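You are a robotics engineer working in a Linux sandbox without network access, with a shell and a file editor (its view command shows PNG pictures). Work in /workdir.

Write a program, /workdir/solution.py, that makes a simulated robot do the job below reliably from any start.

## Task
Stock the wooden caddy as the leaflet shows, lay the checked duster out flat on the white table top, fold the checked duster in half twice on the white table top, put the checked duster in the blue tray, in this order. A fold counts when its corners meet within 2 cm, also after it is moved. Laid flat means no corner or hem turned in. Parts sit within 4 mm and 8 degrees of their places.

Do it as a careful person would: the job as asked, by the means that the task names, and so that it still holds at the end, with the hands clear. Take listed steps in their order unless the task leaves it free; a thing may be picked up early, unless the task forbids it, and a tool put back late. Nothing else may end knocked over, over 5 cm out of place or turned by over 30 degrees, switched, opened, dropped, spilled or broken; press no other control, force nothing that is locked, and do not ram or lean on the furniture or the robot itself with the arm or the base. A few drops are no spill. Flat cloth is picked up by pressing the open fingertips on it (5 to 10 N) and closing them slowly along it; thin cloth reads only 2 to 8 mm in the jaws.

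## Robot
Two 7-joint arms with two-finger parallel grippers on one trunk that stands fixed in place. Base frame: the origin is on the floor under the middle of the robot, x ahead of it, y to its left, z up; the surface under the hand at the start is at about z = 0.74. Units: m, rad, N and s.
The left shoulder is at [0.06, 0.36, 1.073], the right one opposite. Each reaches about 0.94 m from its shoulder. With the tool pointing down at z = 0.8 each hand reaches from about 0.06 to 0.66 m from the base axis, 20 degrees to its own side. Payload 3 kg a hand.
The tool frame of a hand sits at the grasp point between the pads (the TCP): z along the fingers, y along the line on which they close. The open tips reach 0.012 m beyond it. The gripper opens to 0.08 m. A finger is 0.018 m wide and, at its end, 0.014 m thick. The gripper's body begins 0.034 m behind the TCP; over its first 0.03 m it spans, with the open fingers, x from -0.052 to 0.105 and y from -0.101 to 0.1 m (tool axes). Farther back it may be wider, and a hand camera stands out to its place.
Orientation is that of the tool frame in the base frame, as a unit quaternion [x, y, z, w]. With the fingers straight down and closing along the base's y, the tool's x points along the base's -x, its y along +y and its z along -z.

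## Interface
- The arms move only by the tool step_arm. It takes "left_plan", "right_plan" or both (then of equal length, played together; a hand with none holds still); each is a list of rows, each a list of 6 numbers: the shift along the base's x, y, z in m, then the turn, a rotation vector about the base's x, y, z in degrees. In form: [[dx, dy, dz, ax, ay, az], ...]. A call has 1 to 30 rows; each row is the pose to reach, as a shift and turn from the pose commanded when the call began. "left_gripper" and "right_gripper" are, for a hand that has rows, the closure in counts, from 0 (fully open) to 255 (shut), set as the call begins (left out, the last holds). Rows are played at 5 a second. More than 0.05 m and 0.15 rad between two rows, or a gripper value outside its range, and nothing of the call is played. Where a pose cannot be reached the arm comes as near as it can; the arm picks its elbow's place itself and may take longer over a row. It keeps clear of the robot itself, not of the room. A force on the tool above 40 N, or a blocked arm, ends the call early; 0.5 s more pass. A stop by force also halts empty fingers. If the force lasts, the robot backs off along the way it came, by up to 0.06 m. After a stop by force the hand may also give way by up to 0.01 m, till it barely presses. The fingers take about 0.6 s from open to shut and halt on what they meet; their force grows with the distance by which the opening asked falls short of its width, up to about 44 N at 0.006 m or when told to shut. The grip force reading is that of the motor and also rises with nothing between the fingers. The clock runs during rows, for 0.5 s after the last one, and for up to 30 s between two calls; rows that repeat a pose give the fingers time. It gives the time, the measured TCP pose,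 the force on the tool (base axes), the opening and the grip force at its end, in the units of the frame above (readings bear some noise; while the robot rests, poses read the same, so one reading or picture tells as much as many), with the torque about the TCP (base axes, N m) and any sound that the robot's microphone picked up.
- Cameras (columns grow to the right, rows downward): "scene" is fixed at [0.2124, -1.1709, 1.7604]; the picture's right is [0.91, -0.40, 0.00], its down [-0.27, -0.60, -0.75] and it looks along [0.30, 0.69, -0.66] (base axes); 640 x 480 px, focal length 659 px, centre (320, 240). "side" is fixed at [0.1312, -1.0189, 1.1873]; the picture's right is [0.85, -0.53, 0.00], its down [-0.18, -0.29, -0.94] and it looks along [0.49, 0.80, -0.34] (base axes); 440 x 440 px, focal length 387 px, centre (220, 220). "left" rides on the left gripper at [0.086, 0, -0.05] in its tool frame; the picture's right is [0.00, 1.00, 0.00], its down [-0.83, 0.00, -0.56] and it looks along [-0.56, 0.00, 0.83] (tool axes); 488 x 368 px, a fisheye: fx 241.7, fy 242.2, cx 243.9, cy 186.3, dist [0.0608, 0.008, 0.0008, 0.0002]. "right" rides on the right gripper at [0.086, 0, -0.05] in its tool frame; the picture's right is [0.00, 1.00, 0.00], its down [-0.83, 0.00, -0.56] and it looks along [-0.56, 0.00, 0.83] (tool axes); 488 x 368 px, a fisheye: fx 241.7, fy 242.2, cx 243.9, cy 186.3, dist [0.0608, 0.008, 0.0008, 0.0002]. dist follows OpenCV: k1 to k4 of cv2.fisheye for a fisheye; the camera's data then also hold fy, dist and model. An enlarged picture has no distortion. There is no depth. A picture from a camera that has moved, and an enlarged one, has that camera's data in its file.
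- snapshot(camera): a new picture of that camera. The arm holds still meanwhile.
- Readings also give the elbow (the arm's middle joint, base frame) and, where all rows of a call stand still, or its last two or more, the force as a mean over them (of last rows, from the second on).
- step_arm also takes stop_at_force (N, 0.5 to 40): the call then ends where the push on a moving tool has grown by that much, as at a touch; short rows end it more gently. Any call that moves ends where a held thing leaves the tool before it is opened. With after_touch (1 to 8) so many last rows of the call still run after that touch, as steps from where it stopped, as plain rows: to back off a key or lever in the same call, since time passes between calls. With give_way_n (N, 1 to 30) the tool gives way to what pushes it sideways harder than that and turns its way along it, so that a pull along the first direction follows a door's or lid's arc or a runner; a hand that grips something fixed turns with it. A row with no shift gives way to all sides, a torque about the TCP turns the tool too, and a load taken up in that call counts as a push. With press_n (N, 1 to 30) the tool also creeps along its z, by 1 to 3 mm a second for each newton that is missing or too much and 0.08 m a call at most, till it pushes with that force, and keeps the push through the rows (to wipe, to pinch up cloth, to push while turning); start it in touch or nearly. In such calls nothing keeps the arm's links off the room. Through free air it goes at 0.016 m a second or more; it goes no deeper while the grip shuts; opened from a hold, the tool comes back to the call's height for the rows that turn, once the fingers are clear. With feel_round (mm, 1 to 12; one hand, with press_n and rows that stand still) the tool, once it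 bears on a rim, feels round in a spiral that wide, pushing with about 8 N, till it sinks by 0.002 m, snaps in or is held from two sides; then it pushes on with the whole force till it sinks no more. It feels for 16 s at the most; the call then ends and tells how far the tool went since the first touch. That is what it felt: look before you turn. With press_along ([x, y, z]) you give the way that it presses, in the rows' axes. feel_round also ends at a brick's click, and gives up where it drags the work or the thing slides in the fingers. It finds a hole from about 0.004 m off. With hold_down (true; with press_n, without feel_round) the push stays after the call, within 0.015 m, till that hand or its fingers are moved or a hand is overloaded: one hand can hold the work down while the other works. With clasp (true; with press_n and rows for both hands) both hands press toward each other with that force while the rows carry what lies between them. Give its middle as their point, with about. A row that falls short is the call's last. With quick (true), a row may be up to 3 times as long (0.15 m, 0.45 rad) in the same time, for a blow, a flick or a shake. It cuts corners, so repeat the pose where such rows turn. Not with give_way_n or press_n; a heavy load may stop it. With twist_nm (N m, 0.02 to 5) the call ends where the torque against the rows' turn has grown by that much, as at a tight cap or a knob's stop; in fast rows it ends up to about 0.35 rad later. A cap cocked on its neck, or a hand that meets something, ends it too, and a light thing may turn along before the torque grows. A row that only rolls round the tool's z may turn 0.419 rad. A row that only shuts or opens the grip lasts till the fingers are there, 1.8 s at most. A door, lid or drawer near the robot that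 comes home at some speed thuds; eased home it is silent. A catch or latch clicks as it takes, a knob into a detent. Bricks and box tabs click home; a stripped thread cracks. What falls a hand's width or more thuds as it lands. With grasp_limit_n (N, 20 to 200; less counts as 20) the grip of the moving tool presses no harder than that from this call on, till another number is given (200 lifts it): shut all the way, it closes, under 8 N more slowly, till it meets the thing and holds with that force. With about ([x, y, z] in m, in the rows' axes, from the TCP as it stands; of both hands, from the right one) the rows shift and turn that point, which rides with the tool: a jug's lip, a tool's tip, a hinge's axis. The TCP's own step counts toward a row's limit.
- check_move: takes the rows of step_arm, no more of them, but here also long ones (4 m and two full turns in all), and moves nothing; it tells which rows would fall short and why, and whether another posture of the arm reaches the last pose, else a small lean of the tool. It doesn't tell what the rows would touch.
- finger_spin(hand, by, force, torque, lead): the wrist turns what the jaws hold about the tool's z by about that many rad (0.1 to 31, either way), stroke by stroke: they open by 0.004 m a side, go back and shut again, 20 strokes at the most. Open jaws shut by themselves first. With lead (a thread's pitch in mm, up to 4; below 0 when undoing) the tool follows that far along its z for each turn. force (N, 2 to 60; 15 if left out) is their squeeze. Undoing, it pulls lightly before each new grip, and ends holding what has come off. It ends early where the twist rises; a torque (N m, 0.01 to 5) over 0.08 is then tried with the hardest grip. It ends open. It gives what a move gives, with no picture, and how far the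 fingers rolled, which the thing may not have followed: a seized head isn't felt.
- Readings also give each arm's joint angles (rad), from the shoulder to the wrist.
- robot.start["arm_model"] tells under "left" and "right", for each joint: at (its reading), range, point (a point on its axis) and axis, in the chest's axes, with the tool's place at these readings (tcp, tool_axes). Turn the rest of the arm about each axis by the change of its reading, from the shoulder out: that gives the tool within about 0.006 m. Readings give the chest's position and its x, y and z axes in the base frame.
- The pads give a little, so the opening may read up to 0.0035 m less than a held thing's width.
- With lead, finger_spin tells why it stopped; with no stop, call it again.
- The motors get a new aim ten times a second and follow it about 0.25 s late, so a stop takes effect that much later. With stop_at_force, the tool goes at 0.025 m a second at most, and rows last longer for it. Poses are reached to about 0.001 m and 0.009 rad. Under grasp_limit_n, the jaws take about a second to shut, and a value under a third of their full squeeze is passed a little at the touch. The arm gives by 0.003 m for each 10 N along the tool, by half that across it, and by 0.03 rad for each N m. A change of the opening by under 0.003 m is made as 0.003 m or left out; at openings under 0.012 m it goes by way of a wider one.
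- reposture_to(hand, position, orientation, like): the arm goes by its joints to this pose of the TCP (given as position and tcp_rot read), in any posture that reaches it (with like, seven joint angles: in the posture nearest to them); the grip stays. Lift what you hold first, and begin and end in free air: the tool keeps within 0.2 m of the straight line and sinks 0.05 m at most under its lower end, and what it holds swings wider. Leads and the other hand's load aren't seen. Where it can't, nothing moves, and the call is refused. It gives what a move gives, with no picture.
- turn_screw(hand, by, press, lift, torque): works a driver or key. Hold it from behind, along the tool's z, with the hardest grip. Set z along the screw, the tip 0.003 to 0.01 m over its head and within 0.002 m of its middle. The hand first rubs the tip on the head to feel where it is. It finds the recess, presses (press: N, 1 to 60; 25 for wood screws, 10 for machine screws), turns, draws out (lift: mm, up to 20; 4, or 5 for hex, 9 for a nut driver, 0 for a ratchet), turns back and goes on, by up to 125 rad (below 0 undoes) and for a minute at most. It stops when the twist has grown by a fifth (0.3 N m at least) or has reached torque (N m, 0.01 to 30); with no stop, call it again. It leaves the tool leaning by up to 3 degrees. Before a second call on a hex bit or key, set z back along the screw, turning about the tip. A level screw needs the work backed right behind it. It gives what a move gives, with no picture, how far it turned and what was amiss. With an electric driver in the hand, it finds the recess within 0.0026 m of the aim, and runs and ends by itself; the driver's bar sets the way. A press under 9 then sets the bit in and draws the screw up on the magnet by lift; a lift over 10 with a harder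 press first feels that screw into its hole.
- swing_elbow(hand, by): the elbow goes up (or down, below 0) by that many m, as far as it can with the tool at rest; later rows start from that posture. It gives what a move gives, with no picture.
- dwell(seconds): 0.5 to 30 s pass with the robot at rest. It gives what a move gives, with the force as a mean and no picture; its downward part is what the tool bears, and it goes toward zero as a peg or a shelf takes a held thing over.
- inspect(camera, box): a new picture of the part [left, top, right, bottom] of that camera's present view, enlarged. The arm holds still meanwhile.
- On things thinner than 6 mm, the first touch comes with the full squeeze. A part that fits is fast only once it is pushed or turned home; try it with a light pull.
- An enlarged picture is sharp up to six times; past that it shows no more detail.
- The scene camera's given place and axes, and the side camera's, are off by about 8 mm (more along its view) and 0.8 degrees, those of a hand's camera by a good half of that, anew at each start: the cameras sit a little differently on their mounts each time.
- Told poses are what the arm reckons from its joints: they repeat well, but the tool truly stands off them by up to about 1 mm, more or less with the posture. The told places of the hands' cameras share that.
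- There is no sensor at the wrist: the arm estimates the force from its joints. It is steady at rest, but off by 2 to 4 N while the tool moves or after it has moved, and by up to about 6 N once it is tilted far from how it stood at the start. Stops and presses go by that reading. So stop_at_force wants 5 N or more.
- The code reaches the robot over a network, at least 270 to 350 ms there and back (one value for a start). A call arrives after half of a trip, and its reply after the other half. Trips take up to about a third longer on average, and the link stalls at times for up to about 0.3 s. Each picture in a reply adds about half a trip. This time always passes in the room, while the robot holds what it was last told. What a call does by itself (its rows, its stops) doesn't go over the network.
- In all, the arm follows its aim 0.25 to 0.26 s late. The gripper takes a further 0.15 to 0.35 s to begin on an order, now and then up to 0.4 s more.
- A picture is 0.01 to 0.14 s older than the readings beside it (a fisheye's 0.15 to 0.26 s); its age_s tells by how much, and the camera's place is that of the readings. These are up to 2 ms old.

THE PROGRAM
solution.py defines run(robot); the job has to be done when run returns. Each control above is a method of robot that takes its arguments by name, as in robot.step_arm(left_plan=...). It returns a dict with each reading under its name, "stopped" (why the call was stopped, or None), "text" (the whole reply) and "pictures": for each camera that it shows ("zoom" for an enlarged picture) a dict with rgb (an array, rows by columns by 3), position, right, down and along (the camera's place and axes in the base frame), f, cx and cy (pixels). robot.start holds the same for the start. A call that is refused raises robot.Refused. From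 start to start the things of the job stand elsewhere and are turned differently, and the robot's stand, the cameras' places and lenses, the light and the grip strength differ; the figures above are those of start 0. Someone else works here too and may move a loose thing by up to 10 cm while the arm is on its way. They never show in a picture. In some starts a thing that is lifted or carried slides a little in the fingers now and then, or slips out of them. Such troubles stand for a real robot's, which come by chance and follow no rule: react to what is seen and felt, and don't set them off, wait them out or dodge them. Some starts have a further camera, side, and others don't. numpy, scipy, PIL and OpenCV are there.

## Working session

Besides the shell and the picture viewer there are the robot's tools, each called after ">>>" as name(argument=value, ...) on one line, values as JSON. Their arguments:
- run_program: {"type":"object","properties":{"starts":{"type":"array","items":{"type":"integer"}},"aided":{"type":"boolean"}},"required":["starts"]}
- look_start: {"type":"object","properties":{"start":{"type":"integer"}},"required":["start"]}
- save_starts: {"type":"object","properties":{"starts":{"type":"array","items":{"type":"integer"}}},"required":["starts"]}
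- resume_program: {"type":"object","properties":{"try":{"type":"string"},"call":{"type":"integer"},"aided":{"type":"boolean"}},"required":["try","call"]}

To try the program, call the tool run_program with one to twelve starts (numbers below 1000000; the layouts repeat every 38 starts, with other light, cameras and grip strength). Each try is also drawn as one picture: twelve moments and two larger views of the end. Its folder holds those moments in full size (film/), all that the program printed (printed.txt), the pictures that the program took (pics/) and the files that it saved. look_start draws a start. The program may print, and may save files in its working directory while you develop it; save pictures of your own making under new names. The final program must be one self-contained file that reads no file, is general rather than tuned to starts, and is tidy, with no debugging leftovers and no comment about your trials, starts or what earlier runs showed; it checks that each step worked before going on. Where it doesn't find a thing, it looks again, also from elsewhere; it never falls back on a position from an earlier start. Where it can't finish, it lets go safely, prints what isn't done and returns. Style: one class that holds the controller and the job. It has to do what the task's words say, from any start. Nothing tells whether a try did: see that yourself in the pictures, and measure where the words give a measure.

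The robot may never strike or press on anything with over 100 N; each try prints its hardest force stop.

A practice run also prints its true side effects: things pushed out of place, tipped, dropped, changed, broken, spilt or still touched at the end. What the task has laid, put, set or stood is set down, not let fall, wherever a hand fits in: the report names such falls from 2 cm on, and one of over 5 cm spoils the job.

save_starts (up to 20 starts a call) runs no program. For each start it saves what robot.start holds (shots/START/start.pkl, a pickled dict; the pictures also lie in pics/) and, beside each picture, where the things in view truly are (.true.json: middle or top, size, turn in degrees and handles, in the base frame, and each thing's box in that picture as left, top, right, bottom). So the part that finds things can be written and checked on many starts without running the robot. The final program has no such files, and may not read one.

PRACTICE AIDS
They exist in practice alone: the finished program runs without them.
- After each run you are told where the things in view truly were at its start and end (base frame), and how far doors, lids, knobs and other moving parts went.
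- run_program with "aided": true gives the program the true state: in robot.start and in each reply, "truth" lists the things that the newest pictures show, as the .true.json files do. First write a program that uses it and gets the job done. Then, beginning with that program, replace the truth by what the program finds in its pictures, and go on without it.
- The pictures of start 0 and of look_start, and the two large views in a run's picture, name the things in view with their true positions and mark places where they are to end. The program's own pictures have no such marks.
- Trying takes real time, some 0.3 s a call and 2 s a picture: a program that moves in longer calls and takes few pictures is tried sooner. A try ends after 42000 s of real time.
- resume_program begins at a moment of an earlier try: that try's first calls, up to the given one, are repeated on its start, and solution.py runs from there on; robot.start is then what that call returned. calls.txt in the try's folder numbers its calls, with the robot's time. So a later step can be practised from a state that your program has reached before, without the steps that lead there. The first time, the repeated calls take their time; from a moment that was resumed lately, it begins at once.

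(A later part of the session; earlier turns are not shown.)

```bash
cd /workdir && cat src/h_cloth.py src/i_flat.py
```

```text
    # ------------------------------------------------------------ handling cloth

    def free_room(self, points, overhang=0.0):
        """How far points lie from the things on the table and from its edge, which they may pass by overhang."""
        raster = level_grid(self.table, 0.85, 0.005, TABLE_Z)[..., :2]
        things = [block(self.tray, TRAY_HALF, TABLE_Z), *self.obstacles()]
        room = np.min([(TABLE_HALF + overhang - np.abs(to_local(self.table, raster))).min(-1),
                       *(side_gap(thing, raster) for thing in things)], 0)
        cells = np.moveaxis((points - raster[0, 0]) / 0.005, -1, 0)[::-1]
        return ndimage.map_coordinates(room, cells, order=1, cval=-1)

    def work_spot(self):
        """The middle of the room for the duster: before the robot, but well off the caddy."""
        along = min(to_local(self.table, [0.55, 0.0])[1], to_local(self.table, self.caddy)[1] - 0.42)
        return to_base(self.table, [-0.18, along])

    def reaching(self, hand, position, yaw, lean):
        """A tool pose that leans toward yaw by lean, tilted outward or inward as far as the arm needs."""
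        shoulder = self.arms[hand]["points"][0]
        for tilt in np.arange(0.0, 0.9, 0.06) * np.sign(length(position[:2] - shoulder[:2]) - 0.45):
            pose = tool_pose(position, yaw, lean * heading(yaw) + tilt * unit(position[:2] - shoulder[:2]))
            hub, fingers = transform(pose, [0, 0, -0.207]) - shoulder, pose[:3, 2]
            if 0.23 < length(hub - 0.088 * unit(hub - fingers * (hub @ fingers))) < 0.695:
                break
        return pose

    def plan_pinches(self, tracks, opening, leaning=np.inf):
        """Plan for hands to come down on the first place of their tracks, follow them and rise from the last.

        A track's rows are x, y, yaw and z; the jaws close across the yaw. A hand may lean in the first rows.
        """
        choices = {}
        for hand, track in tracks.items():
            choices[hand] = []
            for flip, lean in grid([0.0, np.pi], [0.0, 0.2, -0.2, 0.4, -0.4, 0.6]):
                path = [self.reaching(hand, row[[0, 1, 3]], row[2] + flip, lean * (k < leaning)) for k, row in enumerate(track)]
                choices[hand].append((2 * abs(lean) + 20 * abs(path[0][2, 1]),
                                      [shifted(path[0], HOVER), *path, shifted(path[-1], HOVER)]))
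        return self.plan(choices, opening, 0.005)

    def follow(self, plan, first, last, step, **options):
        """Take the hands through a stretch of their planned paths."""
        return self.move({hand: way["path"][first:last] for hand, way in plan.items()}, step, **options)

    def nudge(self, shifts, step=0.01, **options):
        """Shift hands, each by its own level vector and, if a third number is given, upward."""
        return self.move({hand: [shifted(self.aim[hand], sum(shift[2:]), shift)] for hand, shift in shifts.items()},
                         step, **options)

    def bear_down(self, hands, press, opening, shifts=None):
        """Press the fingertips on the cloth, work the jaws along it and slide them by shifts. The push stays."""
        push = {"press_n": press, "press_along": [0, 0, -1]}
        self.nudge(dict.fromkeys(hands, (0, 0)), settle=4, **push)
        self.set_jaws(hands, opening, grasp_limit_n=200, **push)
        if shifts is not None:
            self.nudge(shifts, **push)
        self.note_action()

    def ease_off(self, hands, press):
        """Take the push off the fingertips."""
        self.nudge(dict.fromkeys(hands, (0, 0, 0.005 + GIVE * press)), 0.02, settle=2)
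        self.aim.update({hand: self.pose(hand) for hand in hands})

    def come_down(self, plan, opening):
        """Bring the open fingers down to the first place of a plan."""
        self.take_up(plan)
        self.move({hand: [way["path"][0], *(shifted(way["path"][1], up) for up in (0.014, 0.005, 0.0))]
                   for hand, way in plan.items()}, 0.025, opening=opening)

    def pinch(self, plan, opening, press):
        """Pinch up cloth where a plan comes down."""
        self.come_down(plan, opening)
        self.bear_down(plan, press, 0.0)
        self.ease_off(plan, press)
        self.check_hold(plan)

    def check_hold(self, hands):
        """Make sure that hands have cloth in their jaws."""
        if min(map(self.opening, hands)) < THINNEST:
            raise RuntimeError("it is not in the fingers")

    def unpinch(self, hands, opening, press, shifts=None):
        """Spread a pinch out again on what lies under it, and rise."""
        self.bear_down(hands, press, opening, shifts)
        self.ease_off(hands, press)
        self.withdraw(hands)

    def withdraw(self, hands):
        """Raise hands off the cloth, and a little apart if they are two."""
        middle = np.mean([self.aim[hand][:2, 3] for hand in hands], 0)
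        self.move({hand: [shifted(self.aim[hand], 0.7 * HOVER),
                          shifted(self.aim[hand], HOVER, 0.025 * unit(self.aim[hand][:2, 3] - middle))] for hand in hands}, 0.025)

    def let_go(self, hands, opening):
        """Open the jaws and rise."""
        self.set_jaws(hands, opening)
        self.move({hand: [shifted(self.aim[hand], HOVER)] for hand in hands}, 0.025)

    def put_down(self):
        """After a mishap, bring what the hands still hold well over the table, lower it and let go."""
        hands = [hand for hand in HANDS if self.opening(hand) < 0.02 or self.aim[hand][2, 3] < CARRY_Z]
        if any(THINNEST < self.opening(hand) < 0.02 for hand in hands):
            spots = np.array([self.aim[hand][:3, 3] for hand in hands])
            inward = max(0.2 - TABLE_HALF[0] - to_local(self.table, spots)[:, 0].max(), 0) * heading(self.table[2])
            low = PINCH_Z + 0.03 if self.free_room(spots[:, :2] + inward, 0.2).min() > 0.1 else CARRY_Z
            sink = max(spots[:, 2].min() - low, -0.01)
            with suppress(RuntimeError):
                self.move({hand: [shifted(self.aim[hand], 0.01), *(shifted(self.aim[hand], up, inward) for up in (0.01, -sink))]
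                           for hand in hands}, 0.025)
        for hand in hands:
            with suppress(RuntimeError):
                self.let_go([hand], TIP_SPAN)

    def lay_track(self, hold, end, hang, over_edge, heights):
        """Rows of x, y, yaw and z along which cloth is lifted at hold and drawn out flat to end.

        Either its tail is set on the table, or all of it is lowered before the table and drawn up over the edge.
        heights tell how far it rises straight up, how high it is drawn along and how high that ends.
        """
        rise, low, last = heights
        if over_edge:
            edge = to_local(self.table, end)[0] + TABLE_HALF[0]
            slope = [(edge + 0.05, hang + 0.015), (edge + 0.05, low + 0.02), (edge, low), (0.05, low)]
        else:
            slope = [(hang + DRAG, hang + 0.015), (0.6 * hang + 0.7 * DRAG, 0.7 * hang), (0.13, 0.11), (0.06, 0.05)]
        aloft = hold + (to_base(end, [-slope[0][0], 0.0, end[2]]) - hold) * [[0.0] * 3, [0.25, 0.25, 0.6], [0.6, 0.6, 1.0]]
        return np.array([*([*place, PINCH_Z + up + 0.015] for place, up in zip(aloft, (rise, (rise + 2 * hang) / 3, hang))),
                         *([*to_base(end, [-back, 0.0, end[2]]), PINCH_Z + up]
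                           for back, up in (*slope, (0.017, (low + 2 * last) / 3), (0.0, last)))])

    def lay_ends(self, grip, hang, width, over_edge):
        """The places to which a grip may draw cloth, and how ill each suits for room and reach."""
        along, depth = np.arange(-0.6, 0.6, 0.02), hang + EDGE_GAP - TABLE_HALF[0]
        if over_edge:
            ends = self.on_table(depth - np.arange(0.0, 0.1, 0.01), along, [0.0])
        else:
            ends = self.on_table(np.arange(-0.31, 0.2, 0.02), along, np.radians(np.arange(-180, 180, 10)))
        room = self.free_room(to_base(ends[:, None], grid(np.linspace(-hang - DRAG, 0.03, 8), np.linspace(-0.5, 0.5, 7) * width)),
                              over_edge).reshape(-1, 8, 7)
        costs = 2 * np.exp(-room[:, 1:].min((1, 2)) / 0.025) + 3 * length(to_base(ends, [-0.45 * hang, 0.0]) - self.work_spot())
        costs += 15 * (depth - to_local(self.table, ends)[:, 0]) if over_edge else np.exp(-room.min((1, 2)) / 0.03)
        for (hand, pinch), (back, most) in itertools.product(grip.items(), ((0.0, 0.815), (hang + DRAG, 0.9))):
            arm = to_base(ends, pinch[:2] - [back, 0]) - self.arms[hand]["points"][0, :2]
            costs += 30 * (np.maximum(length(arm) - 0.7, 0.36 - length(arm)).clip(0) ** 2 + (length(arm) > most))
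            if len(grip) == 2:
                askew = wrap(ends[:, 2] + bearing(pinch[:2]) - bearing(arm))
                costs += 100 * (0.12 + 0.2 * back - SIDE[hand] * 2 * length(pinch[:2]) * askew).clip(0) ** 2
        return ends, costs

    def plan_lay(self, grips, hang, width, ways, opening, heights):
        """Plan to lift cloth and draw it out flat where there is most room. Gives the cost, the plan and its end.

        grips are the (cost, hold, grip) to choose from: the hold (x, y, yaw, z) faces the way the cloth is to be
        drawn, and the grip gives each hand's pinch (x, y, yaw) in its frame. ways are the values of over_edge.
        """
        options = []
        for cost, hold, grip in grips:
            start = self.plan_pinches(tracks_of(grip, hold[None]), opening)
            for over_edge in ways if start else ():
                ends, costs = self.lay_ends(grip, hang, width, over_edge)
                facing = bearing(grip["left"][:2]) - np.pi / 2 if len(grip) == 2 else -hold[2]
                turns = wrap(ends[:, 2] + facing) - wrap(hold[2] + facing)
                costs += cost + ways.index(over_edge) + 0.15 * np.abs(turns) + self.cost_of(start)
                for _ in range(3 if over_edge else 6):
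                    best = costs.argmin()
                    end = np.r_[ends[best, :2], hold[2] + turns[best]]
                    tracks = tracks_of(grip, np.vstack([hold, self.lay_track(hold[:3], end, hang, over_edge, heights)]))
                    options += [(costs[best], end, tracks, np.inf, over_edge), (costs[best] + 2, end, tracks, 3, over_edge)]
                    costs[length(ends[:, :2] - ends[best, :2]) + 0.15 * np.abs(turns - turns[best]) < 0.055] = np.inf
        for cost, end, tracks, leaning, over_edge in sorted(options, key=lambda option: option[0])[:20]:
            plan = cost < 25 and self.plan_pinches(tracks, opening, leaning)
            if plan:
                print("  lay", round(cost, 2), *tracks, end, over_edge, leaning, round(self.cost_of(plan), 1))
                return cost, plan, end
        raise RuntimeError("the hands cannot lay it out")

    # ------------------------------------------------------------ laying the duster flat

    def trail(self, tips):
        """Lift the duster by one tip, so that it untwists, and trail it out on the table. Gives where the tip lies."""
        grips = [(0.7 * rank, np.array([*to_base(tip[:3], [-0.04, 0.0, tip[2]]), PINCH_Z + 0.01]), {hand: np.zeros(3)})
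                 for rank, tip in enumerate(tips[:3]) for hand in HANDS]
        _, plan, end = self.plan_lay(grips, LONGEST_HANG, 0.14, [False], TIP_SPAN, (LONGEST_HANG, 0.05, 0.02))
        print("  act tr")
        self.pinch(plan, TIP_SPAN, 8)
        self.follow(plan, 2, 6, 0.03, settle=6)
        self.follow(plan, 6, -1, 0.025)
        self.duster = to_base(end, [-0.2, 0.0])
        self.let_go(plan, TIP_SPAN)

    def plan_spread(self, hold):
        """Plan to lay the duster out from a hold. A hem is drawn ahead; tips are drawn toward the robot."""
        grips, outward = [], leftward(hold.spots[0] - hold.spots[1])
        for way, back in itertools.product((1, -1), (False, True)):
            place, grip = self.ridge_grip(*hold.spots[::way])
            if back:
                place[2], grip = wrap(place[2] + np.pi), {hand: -pinch for hand, pinch in grip.items()}
            grips.append((6.0 * (heading(place[2]) @ outward < 0) if hold.by_hem else 2.0 * (not back), place, grip))
        width = max(length(outward) + 2 * INSET, 2 * DUSTER_HALF[1])
        return self.plan_lay(grips, hold.hang, width, [True, False], TIP_SPAN, (0.08, 0.05, 0.006))

    def pull_taut(self, plan, station):
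        """Draw the hands apart till the cloth between them is taut, and widen the rest of their plan to match."""
        across = unit(self.aim["left"][:2, 3] - self.aim["right"][:2, 3])
        shifts = {}
        for hand in HANDS:
            arm = self.aim[hand][:2, 3] - self.arms[hand]["points"][0, :2]
            shifts[hand] = 0.06 * SIDE[hand] * across
            shifts[hand] *= length(arm + shifts[hand]) < max(0.72, length(arm) + 0.005)
        if self.nudge(shifts, 0.005, stop_at_force=5):
            self.nudge({hand: -0.006 * SIDE[hand] * across for hand in HANDS})
        self.check_hold(HANDS)
        print("  taut %.3f" % length(self.aim["left"][:2, 3] - self.aim["right"][:2, 3]))
        for hand, way in plan.items():
            way["path"] = [shifted(pose, 0.0, (self.aim[hand] - way["path"][station])[:2, 3]) for pose in way["path"]]

    def spread(self, hold, plan, end):
        """Lift the duster with both hands as planned, pull it taut between them and draw it out on the table."""
        print("  act %s%.1f" % ("H" if hold.by_hem else "D", hold.merit), end)
        self.pinch(plan, TIP_SPAN, 8)
        self.follow(plan, 2, 6, 0.03, settle=2)
        self.pull_taut(plan, 5)
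        self.note_hang()
        self.follow(plan, 6, -3, 0.02)
        self.follow(plan, -3, -1, 0.01)
        self.duster = to_base(end, [-hold.hang / 2, 0.0])
        across = unit(self.aim["left"][:2, 3] - self.aim["right"][:2, 3])
        self.unpinch(plan, TIP_SPAN, 7, {hand: 0.008 * SIDE[hand] * across for hand in HANDS})

    def open_up(self, outline, marks, held):
        """Lift the duster and lay it down more open. What hung free the last time is better than the spots held."""
        def stale(spots):
            return sum(length(spots - spot).min() < 0.07 for spot in held)

        best, most = None, 0.3
        holds = [hold._replace(merit=hold.merit - 0.2 * stale(hold.spots)) for hold in holds_of(outline, marks, self.table)]
        print("  holds", *["%.2f%s" % (hold.merit, "H" * hold.by_hem) for hold in holds])
        for hold in sorted(holds, key=lambda hold: -hold.merit):
            if hold.merit > most + 0.1:
                with suppress(RuntimeError):
                    cost, *how = self.plan_spread(hold)
                    if hold.merit - 0.08 * cost > most:
                        best, most = (hold, *how), hold.merit - 0.08 * cost
        if best is not None:
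            self.spread(*best)
        else:
            self.trail(sorted(tips_of(outline), key=lambda tip: tip[3] + stale(tip[:2]) - 10 * length(tip[:2] - self.duster)))

    def lay_flat(self):
        """Open the duster up till it lies flat. Gives its corners."""
        held = []
        for attempt in range(self.rounds):
            outline = self.see_duster()
            marks = hem_marks(self.duster_view, outline)
            if lies_flat(outline, marks, 0.0005 * max(attempt - 8, 0)):
                print("  flat True")
                return corners_of(outline, DUSTER_HALF)
            try:
                self.open_up(outline, marks, held)
            except RuntimeError as trouble:
                print(f"Trouble in laying the duster out: {trouble}")
                self.put_down()
            held = [pose[:2, 3] for pose in self.aim.values() if pose[2, 3] < CARRY_Z + HOVER]
        raise RuntimeError("it would not lie flat")
```

```bash
cd /workdir && cat src/j_fold.py src/k_run.py dev/hook.py dev/f3.py
```

```text
    # ------------------------------------------------------------ folding

    @staticmethod
    def ridge_grip(left, right, skew=0.0):
        """The hold and the grip of two hands that pinch up one ridge at two spots, their jaws turned by skew."""
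        ahead = unit(leftward(right - left))
        return (np.array([*(left + right) / 2, bearing(ahead), PINCH_Z + 0.007]),
                {hand: np.array([0.0, SIDE[hand] * length(left - right) / 2, np.pi / 2 + skew * SIDE[hand]]) for hand in HANDS})

    def fold(self, corners, half, insets, weight):
        """Lift a sheet by the line that halves its first side, and draw it up over the table's edge, folded.

        half gives the half sides that it is to have then, insets how far inside its near and its far edge it is
        pinched. Gives its corners, as they are seen.
        """
        width, hang = 2 * half
        for skew, extra in ((0.0, 0), (0.25, 0), (-0.25, 3), (0.35, -3)):
            corners = np.roll(corners, 2 * to_local(self.table, corners).reshape(2, 2, 2)[..., 0].sum(1).argmin(), 0)
            near, far = halving_line(corners, weight)
            spots = [near + insets[0] * unit(far - near), far - insets[1] * unit(far - near)]
            grips = [(0.0, *self.ridge_grip(*spots[::way], skew)) for way in (1, -1)]
            _, plan, end = self.plan_lay(grips, hang, width, [True], self.span, (hang, 0.012, 0.012))
            self.note_fold("start", plan)
            self.pinch(plan, self.span, self.press + extra)
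            self.note_fold("pinch", plan)
            if max(map(self.opening, HANDS)) < 0.0085:
                break
            self.unpinch(plan, self.span, self.press)
            corners = corners_of(self.see_duster(), half[::-1] * [2, 1])
        else:
            raise RuntimeError("the jaws would not shut on it")
        self.follow(plan, 2, 6, 0.02, settle=4)
        self.note_fold("hang", plan)
        self.check_hold(plan)
        self.follow(plan, 6, -1, 0.015)
        self.note_fold("lay", plan)
        self.duster = to_base(end, [-hang / 2, 0.0])
        self.set_jaws(plan, 0.024)
        for shift in ((0, 0, 0.006), 0.05 * heading(end[2])):
            self.nudge(dict.fromkeys(plan, shift))
        self.withdraw(plan)
        self.note_fold("end", plan)
        return self.see_folded(half)

    def see_folded(self, half):
        """The corners of the folded duster. Its size must be what layers that meet give it."""
        corners = corners_of(self.see_duster(), half)
        excess = length(corners - np.roll(corners, -1, 0)) - np.tile(2 * half, 2)
        print("  excess", excess * 1000)
        if np.abs(excess).max() > 0.03:
            raise RuntimeError("its corners do not meet")
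        return corners

    # ------------------------------------------------------------ the tray

    def plan_drag(self, goal):
        """Plan to take the tray by one of its walls and draw it to a place."""
        start, self.tray = self.tray, None
        rows = np.array([[*place, TABLE_Z + TRAY_HEIGHT - 0.008]
                         for place in (start, (*goal[:2], start[2] + wrap(2 * (goal[2] - start[2])) / 2))])
        plans = [self.plan_pinches(tracks_of({hand: np.array([*heading(way) * (TRAY_HALF - 0.002), way + np.pi / 2])},
                                             rows), 0.04)
                 for hand in HANDS for way in np.arange(0, 4, 1 + within(start, TRAY_HALF, self.duster)) * np.pi / 2]
        self.tray = start
        return self.cheapest(plans)

    def see_tray(self):
        """Find the tray anew, from close by or, failing that, over the whole table."""
        view = self.look_at(self.tray, 0.36, slant=0.15)
        if not (view is not None and self.find_tray([view]) or self.find_tray(self.survey())):
            raise RuntimeError("the tray was not found")

    def drag_tray(self, goal):
        """Draw the tray over the table to a place, and see that it stands there."""
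        for _ in range(4):
            if length(self.tray[:2] - goal[:2]) < 0.015 and abs(wrap(2 * (self.tray[2] - goal[2]))) < 0.2:
                return
            plan = self.plan_drag(goal)
            self.take_up(plan)
            self.move({hand: [way["path"][0], shifted(way["path"][1], 0.03)] for hand, way in plan.items()}, opening=0.04)
            if not self.follow(plan, 1, 2, 0.005, stop_at_force=8):
                self.set_jaws(plan, 0.0, grasp_limit_n=200)
                self.follow(plan, 2, 3, 0.02)
                self.tray = goal
            self.let_go(plan, 0.04)
            self.see_tray()
        raise RuntimeError("the tray would not go to its place")

    def plan_stow(self, corners, tray):
        """Plan to pinch the folded duster behind its last fold and draw it in over the near rim of a tray."""
        right, left = max((corners[:2], corners[2:]), key=lambda side: side.sum(0) @ heading(self.table[2]))
        yaw = bearing(leftward(right - left))
        edge = to_base([*left, yaw], [0.0, to_local([*left, yaw], corners.mean(0))[1], yaw])
        hold, grip = self.ridge_grip(*to_base(edge, [[-0.05, way * (DUSTER_HALF[0] / 2 - 0.022)] for way in (1, -1)]))
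        yaw += wrap(2 * (tray[2] - yaw)) / 2
        wall = to_base([*tray[:2], yaw], [-TRAY_HALF[0], 0.0, yaw])
        rows = [[*to_base(place, [ahead, 0.0, place[2]]), PINCH_Z + up] for place, ahead, up in (
            (hold, 0.0, 0.007), (hold, -0.018, 0.05), (hold, -0.03, 0.116), (wall, -0.04, 0.116), (wall, -0.04, 0.071),
            (wall, 0.0, 0.066), (wall, 0.04, 0.04), (wall, 0.09, 0.03), (wall, 0.19, 0.028), (wall, 0.172, 0.011))]
        now, self.tray = self.tray, tray
        plan = self.plan_pinches(tracks_of(grip, np.array(rows)), STACK_SPAN)
        self.tray = now
        return plan

    def stow(self, corners, home):
        """Put the folded duster in the tray: at its home if both hands get there, else beside the duster."""
        along = to_local(self.table, corners)[:, 1].min() - TRAY_HALF[1]
        for place in [home, *self.on_table([-0.19, -0.15], along - np.array([0.03, 0.06]), [0.0, -0.2, -0.4])]:
            if side_gap(block(place, TRAY_HALF, 0), along_sides(corners)).min() > 0.02 and self.plan_stow(corners, place):
                break
        else:
            raise RuntimeError("the hands cannot reach into the tray")
        self.drag_tray(place)
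        plan = self.cheapest([self.plan_stow(self.see_folded(DUSTER_HALF / 2), self.tray)])
        self.pinch(plan, STACK_SPAN, 12)
        self.follow(plan, 2, 6, 0.02, settle=2)
        self.check_hold(plan)
        self.follow(plan, 6, -2, 0.015)
        self.follow(plan, -2, -1, 0.008)
        self.duster = self.tray[:2]
        self.unpinch(plan, STACK_SPAN, 12)
        if not within(self.tray, TRAY_HALF + 0.005, self.see_folded(DUSTER_HALF / 2)).all():
            raise RuntimeError("it does not lie in the tray")

    # ------------------------------------------------------------ the job

    def stock_caddy(self):
        """Seat all the parts, in the leaflet's order."""
        self.get_bearings()
        for step in STOCK:
            try:
                self.stock_part(step)
            except RuntimeError as trouble:
                raise RuntimeError(f"the {step.colour} {step.shape.name}: {trouble}") from trouble

    def tidy_duster(self):
        """Make room, lay the duster flat, fold it twice and stow it. After a mishap it is laid flat anew."""
        self.duster, self.heap = self.duster if self.heap else self.work_spot(), []
        self.see_tray()
        self.home = self.tray
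        self.drag_tray(self.on_table([-0.15], [-0.54], [0.0])[0])
        for _ in range(4):
            try:
                corners = self.lay_flat()
                print("STAGE flat")
                corners = self.fold(corners, DUSTER_HALF[::-1] / [1, 2], (0.02, 0.02), 0.0)
                print("STAGE fold1")
                corners = self.fold(corners, DUSTER_HALF / 2, (0.015, 0.036), 0.0)
                print("STAGE fold2")
                self.stow(corners, self.home)
                print("STAGE stowed")
                break
            except RuntimeError as trouble:
                print(f"Trouble with the duster: {trouble}")
                self.put_down()
                self.see_duster()
                return
        self.drag_tray(self.home)
        self.see_folded(DUSTER_HALF / 2)
        for hand in HANDS:
            self.park(hand)
import sys, time, pickle, traceback
def setup(robot):
    sys.stdout=open('log.txt','w',buffering=1); np.set_printoptions(precision=4,suppress=True,linewidth=200)
    job=Job(robot); job.t0=time.time(); job.ncall=0; job.truth={}
    order=job.order
    def logged(control,**a):
        r=order(control,**a); job.ncall+=1
        for t in r.get('truth') or []:
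            o=job.truth.get(t['name']); job.truth[t['name']]=t
            if o and 'centre' in t and 'tape' not in t['name'] and length(np.subtract(o['centre'],t['centre']))>0.012 and max(o['centre'][2],t['centre'][2])<(0.8 if 'leaf' not in t['name'] else 2): print('  MOVED',t['name'],o['centre'],t['centre'],o.get('yaw'),t.get('yaw'),'tilt',t.get('tilt'))
        if r.get('truth'): job.truths=r['truth']
        H=[h for h in HANDS if h+'_plan' in a or a.get('hand')==h]
        print('#%d %.1f/%.0f'%(job.ncall,job.readings['t'],time.time()-job.t0),control[:4],a.get('camera',''),*[f"{h[0]} n{len(a.get(h+'_plan',[]))} p{job.readings[h+'_position']} f{job.readings[h+'_contact_force']} w{job.opening(h)}" for h in H],
              'dq %.2f'%np.abs(job.joints(a['hand'])-a['like']).max() if 'like' in a else '',*[k for k in a if k in('press_n','stop_at_force','feel_round')],r.get('stopped') or '')
        return r
    job.order=logged
    def note_held(view,held,step):
        c=transform(view['tool']@held,[0,0,step.shape.height/2]); T=[t for t in getattr(job,'truths',[]) if step.shape.name in t['name'] and step.colour in t['name']]
        if T:
            t=min(T,key=lambda t:length(t['centre']-c)); d=(t['centre']-c)@(view['tool']@held)[:3,:3]
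            if length(d)>0.003 or t['tilt']>3:
                print('  SLID',d*1000,t['tilt']); job.saved.setdefault('slid',[]).append((view,held,step[0],step[1][0],t))
    def note_trouble(step):
        job.order('snapshot',camera='scene')
        print('  TRUTH',[(t['centre'],t['tilt']) for t in getattr(job,'truths',[]) if step.shape.name in t['name'] and step.colour in t['name']])
    def note_stray(views,step,spot):
        T=[t for t in getattr(job,'truths',[]) if step.shape.name in t['name'] and step.colour in t['name']]
        print('  STRAY TRUTH',[(t['centre'],t['tilt']) for t in T]); job.nstray=getattr(job,'nstray',0)+1
        dump('stray%d'%job.nstray,dict(views=views,step=STOCK.index(step),spot=spot,truth=T,state=state(job),wide=getattr(job,'wide',None)))
    spots=job.stray_spots
    def stray_spots(views,colour): job.wide=views; return spots(views,colour)
    job.stray_spots=stray_spots
    def note_duster(views,outline):
        job.ndust=getattr(job,'ndust',0)+1; d=job.truth.get('checked duster')
        if d: D=np.array(d['own_corners']); print('  DUSTER',job.ndust,D[:,:2].tolist(),'adj',np.round(length(D-np.roll(D,-1,0))*1000),d['top_z'],d['lies_open'])
        dump('dust%02d'%job.ndust,dict(views=[{k:v for k,v in w.items() if k!='whole'} for w in views],outline=outline,truth=d,state=state(job),call=job.ncall))
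    def note_fold(tag,plan):
        if not job.truth: return
        if tag!='start': job.order('inspect',camera='right',box=[174,178,314,318])
        D=np.array(job.truth['checked duster']['own_corners']); l,r=[plan[h]['path'][1][:3,3] if tag=='start' else job.pose(h)[:3,3] for h in HANDS]
        X=np.c_[to_local([*(l+r)[:2]/2,bearing(-leftward((l-r)[:2]))],D),D[:,2]-l[2]]*1000
        if tag=='start':
            job.pairs=sorted([(i,j%4) for i in range(4) for j in(i-1,i+1) if X[i,0]>0>X[j%4,0]],key=lambda p:X[p[0],1]); job.line='  FOLD s%d p%d'%(job.span*1000,job.press)
        job.line+=' | %s '%tag[0]+' '.join('%d,%d'%(length(X[j,::2])-length(X[i,::2]),X[j,1]-X[i,1]) for i,j in job.pairs)+(' w%d,%d'%tuple(round(1000*job.opening(h)) for h in HANDS) if tag=='pinch' else '')
        if tag=='end': print(job.line,'max %d'%(1000*spread(D)))
    job.note_fold=note_fold; job.span,job.press=0.07,10; job.rounds=10
    job.note_duster=note_duster; job.note_hang=job.note_action=lambda:None
    job.note_stray=note_stray; job.note_held=note_held; job.note_trouble=note_trouble
    return job
def pack(x):
    if isinstance(x,dict): return {k:(v.astype(np.float16) if k in('image','whole') else pack(v)) for k,v in x.items()}
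    if isinstance(x,(list,tuple)): return [pack(v) for v in x]
    return x
def dump(name,x): pickle.dump(pack(x),open(name+'.pkl','wb'))
def state(j):
    d={k:getattr(j,k,None) for k in ('table','tray','leaflet','caddy','heap','duster','home','mount','gains','rest','arms')}
    d['loose']=[(p.colour,p.shape.name,p.spot,p.axis) for p in j.loose]; d['seated']=[STOCK.index(p) for p in j.seated]; return d
def restore(j,d):
    SH={s.name:s for s in (SPOOL,POT,ROLL)}
    for k,v in d.items(): setattr(j,k,v)
    j.loose=[Part(c,SH[n],np.array(s),np.array(a)) for c,n,s,a in d['loose']]; j.seated=[STOCK[i] for i in d['seated']]
def resume(robot):
    import base64
    st=robot.start
    if 'left_position' not in st: st=dict(st,**robot.dwell(seconds=0.5))
    S=pickle.loads(base64.b64decode(STATES)); key=min(S,key=lambda k:np.abs(np.r_[st['left_position'],st['right_position']]-k).sum())
    Job.arm_model=lambda s,h:S[key]['arms'][h]
    class R:
        start=st
        def __getattr__(s,k): return getattr(robot,k)
    job=setup(R()); restore(job,S[key]); return job
def duster(job,cam='scene'):
    job.order('snapshot',camera=cam); d=job.truth['checked duster']; print('   duster',d['own_corners'],d['top_z'],d['lies_open']); return np.array(d['own_corners'])
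def spread(C): return length(C[:,None]-C).max()
def layers(job,yaw,tag):
    job.order('snapshot',camera='scene'); d=job.truth['checked duster']; D=np.array(d['own_corners']); R=np.c_[to_local([*D.mean(0)[:2],yaw],D),D[:,2]-D[:,2].mean()]
    print('  L',tag,np.round(R*1000).astype(int).tolist(),'adj',np.round(length(D-np.roll(D,-1,0))*1000),'max %.0f'%(1000*spread(D)),d['top_z'],d['lies_open']); return D
def watch(job,zoom=None):
    order=job.order
    def watched(control,**a):
        r=order(control,**a)
        if control=='step_arm':
            l,q=job.pose('left')[:3,3],job.pose('right')[:3,3]
            if zoom:
                for h in HANDS: order('inspect',camera=h,box=zoom)
            else: order('snapshot',camera='scene')
            d=job.truth['checked duster']; D=np.array(d['own_corners'])
            print('  W%d'%job.ncall,np.round(np.c_[to_local([*(l+q)[:2]/2,bearing(-leftward((l-q)[:2]))],D),D[:,2]-l[2]]*1000).astype(int).tolist(),d['top_z'],'z%.3f'%l[2],[job.opening(h) for h in HANDS])
        return r
    job.order=watched
def shot(job,size=0.25,cams=('scene',)):
    c=np.mean([job.pose(h)[:3,3] for h in HANDS if job.pose(h)[2,3]<1.0 or job.opening(h)<0.02] or [at_height(job.duster,0.8)],0)-[0,0,0.05]
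    for cam in cams:
        if cam not in job.saved: job.saved[cam]=job.look(cam)
        v=job.saved[cam]; half=size*v['focal'][0]/length(c-v['frame'][:3,3])
        Job.order(job,'inspect',camera=cam,box=np.round(np.clip(project(v,c)+[[-half],[half]],0,v['image'].shape[1::-1])).astype(int).ravel().tolist())
def film(job,size=0.22,cams=('scene',)):
    order=job.order
    def filmed(control,**a):
        r=order(control,**a)
        if control=='step_arm': shot(job,size,cams)
        return r
    job.order=filmed
def tplan(job,spots,yaw,opening,flips=(0.0,np.pi),hands=HANDS):
    track=np.array([[*p,yaw,PINCH_Z+0.008] for p in spots])
    return job.cheapest(job.plan_pinches({h:track},opening,flips) for h in hands)
def rub(job,spot,shift,yaw,opening,press):
    plan=tplan(job,[spot,spot+shift],yaw,opening)
    job.come_down(plan,opening); job.bear_down(plan,press,shifts=dict.fromkeys(plan,shift)); job.ease_off(plan,press); job.withdraw(plan)
def TC(job): return np.array(job.truth['checked duster']['own_corners'])
def turn_out(job,outline,out,d,hang,span=0.046,inset=0.02,pics=False,apart=0.006):
    c=outline.mean(0); place=[*c,bearing(out)]; loc=to_local(place,outline)
    front=np.median(loc[(np.abs(loc[:,1])<0.1)&(loc[:,0]>0),0]); x=front-d
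    band=loc[np.abs(loc[:,0]-x)<0.03,1]
    spots=to_base(place,[[x,band[band>0].min()-inset],[x,band[band<0].max()+inset]])
    plans=[]
    for way in (1,-1):
        hold,grip=job.ridge_grip(*spots[::way])
        rows=np.array([hold+[*(a*out),0,up] for a,up in ((0,0),(-0.005,0.03),(-0.01,hang),(-0.04,hang-0.03),(-0.02-0.7*hang,0.25*hang),(-0.01-hang,0.001),(0.02,0.001))])
        plans.append(job.plan_pinches(tracks_of(grip,rows),span))
    plan=job.cheapest(plans); S=(lambda:shot(job,0.22)) if pics else (lambda:0)
    job.pinch(plan,span,8); S()
    job.follow(plan,2,4,0.02,settle=3); S()
    job.follow(plan,4,7,0.012); S()
    job.bear_down(plan,7,span); S()
    mid=np.mean([job.aim[h][:2,3] for h in HANDS],0)
    job.bear_down(plan,7,shifts={h:(hang+0.03)*out+apart*unit(job.aim[h][:2,3]-mid) for h in HANDS})
    job.ease_off(plan,7); job.withdraw(plan)
def relay(job,C,k,d=0.035,inset=0.02,span=0.04,low=0.05,flip=1,ways=(True,False),pics=False,push=0.06,apart=0.008):
    a,b,pa,pb=C[k],C[(k+1)%4],C[k-1],C[(k+2)%4]; S=(lambda:shot(job,0.27)) if pics else (lambda:0)
    spots=[a+inset*unit(b-a)+d*unit(pa-a),b+inset*unit(a-b)+d*unit(pb-b)]; grips=[]
    for w in (1,-1):
        hold,grip=job.ridge_grip(*spots[::w])
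        if flip*heading(hold[2])@(a-pa)<0: hold[2]=wrap(hold[2]+np.pi); grip={h:g*[1,-1,1] for h,g in grip.items()}
        grips.append((0,hold,grip))
    sp=length(a-b); hang=(0.31 if sp>0.34 else 0.41)-d-0.02
    plan,end=job.plan_lay(grips,hang,sp,list(ways),span,low=low)
    job.pinch(plan,span,8); print('  w',[job.opening(h) for h in HANDS])
    job.follow(plan,2,3,0.03,settle=2)
    gapv=lambda:job.aim['left'][:2,3]-job.aim['right'][:2,3]
    g0=gapv(); job.nudge({h:0.05*SIDE[h]*unit(g0) for h in HANDS},0.005,stop_at_force=5); job.check_hold(HANDS)
    extra=length(gapv())-length(g0)-0.012; print('  taut',length(gapv()),extra)
    P=[plan[h]['path'] for h in HANDS]; U=[unit(l[:2,3]-r[:2,3]) for l,r in zip(*P)]
    for h,path in zip(HANDS,P): plan[h]['path']=[shifted(p,0,SIDE[h]*extra/2*u) for p,u in zip(path,U)]
    job.follow(plan,2,6,0.03,settle=3); job.follow(plan,6,-1,0.02); S()
    job.duster=to_base(end,[-hang/2,0.0]); out=heading(end[2])
    job.move({h:[shifted(job.aim[h],PINCH_Z+up-job.aim[h][2,3],-bk*out) for bk,up in ((-0.03,0.02),(-0.045,0.006))] for h in HANDS},0.01)
    if flip<0 or push is None:
        job.set_jaws(plan,0.024)
        for shift in ((0,0,0.006),0.05*out): job.nudge(dict.fromkeys(plan,shift))
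        return job.withdraw(plan)
    job.bear_down(plan,7,span); S()
    mid=np.mean([job.aim[h][:2,3] for h in HANDS],0)
    job.bear_down(plan,7,shifts={h:push*out+apart*unit(job.aim[h][:2,3]-mid) for h in HANDS})
    job.ease_off(plan,7); job.withdraw(plan)
def ACW(job):
    D=TC(job)[:,:2]; return D if leftward(D[1]-D[0])@(D[2]-D[1])>0 else D[::-1]
def side_toward(C,way): return int(np.argmax((C+np.roll(C,-1,0))@way))
def smooth(job,a,b,apart=0.02,push=(0,0),span=0.0,press=5,turn=np.pi/2):
    plans=[]
    for w in (1,-1):
        hold,grip=job.ridge_grip(*[a,b][::w]); plans.append(job.plan_pinches(tracks_of(grip,hold[None]),span,np.arange(4)*np.pi/2 if span==0 else (0,np.pi)))
    plan=job.cheapest(plans); job.come_down(plan,span)
    job.bear_down(plan,press,shifts={h:np.array(push)+apart*unit(job.aim[h][:2,3]-(a+b)/2) for h in HANDS})
    job.ease_off(plan,press); job.withdraw(plan)
def inner(C,k,r=0.025): return C[k%4]+r*(unit(C[(k+1)%4]-C[k%4])+unit(C[k%4-1]-C[k%4]))
def close(job,p,yaw,h=0.2,slant=0.8,r=0.1):
    v=job.look_at(np.array(p[:2]),h,slant=slant,yaw=yaw)
    if v is not None: job.enlarge(v,at_height(p[:2],TABLE_Z),r)
def comb(job,mid,out,start,stop,z=0.7555,half=0.125,step=0.01):
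    plans=[]; side=leftward(out)
    for w in (1,-1):
        hold,grip=job.ridge_grip(mid+w*half*side,mid-w*half*side); grip={h:g*[1,1,0] for h,g in grip.items()}
        plans.append(job.plan_pinches(tracks_of(grip,np.array([[*(mid+a*out),hold[2],z] for a in (start,stop)])),0.08))
    plan=job.cheapest(plans); job.come_down(plan,0.08); shot(job,0.22); job.follow(plan,2,3,step); job.withdraw(plan)
def comb1(job,mid,out,start,stop,z=0.7555,opening=0.08,step=0.01):
    plan=job.cheapest(job.plan_pinches({h:np.array([[*(mid+a*out),bearing(out),z] for a in (start,stop)])},opening) for h in HANDS)
    job.come_down(plan,opening); job.follow(plan,2,3,step); job.withdraw(plan)
def comb2(job,spot,out,start,stop,anchor,z=0.7555,opening=0.08,step=0.01):
    plans=[]
    for h in HANDS:
        T={h:np.array([[*(spot+a*out),bearing(out),z] for a in (start,stop)]),OTHER[h]:np.array([[*anchor,bearing(out),PINCH_Z+0.005]]*2)}
        plans.append(job.plan_pinches(T,opening))
    plan=job.cheapest(plans); h,o=plan
    job.come_down(plan,opening); job.nudge({o:(0,0)},settle=4,press_n=6,press_along=[0,0,-1],hold_down=True)
    job.follow({h:plan[h]},2,3,step); shot(job,0.22); job.ease_off([o],6); job.withdraw(plan)
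def run(robot):
    job=setup(robot)
    try:
        job.stock_caddy(); print('STAGE stocked',job.ncall); dump('stocked',state(job))
        job.heap=[]; job.see_tray(); job.home=job.tray; job.drag_tray(job.on_table([-0.15], [-0.54], [0.0])[0])
        try:
            C=job.lay_flat(); print('STAGE flat',job.ndust)
            job.span,job.press=0.06,10
            C=job.fold(C, DUSTER_HALF[::-1] / [1, 2], (0.02, 0.02), 0.5)
            job.span,job.press=0.07,16
            C=job.fold(C, DUSTER_HALF / 2, (0.015, 0.036), 0.8)
            job.stow(C,job.home); print('STAGE stowed',spread(duster(job))); job.drag_tray(job.home); job.see_duster(); print('STAGE home',spread(duster(job)))
        except RuntimeError as e: print('Trouble',e); job.put_down()
    except Exception: traceback.print_exc(file=sys.stdout)
    dump('state',state(job))
```

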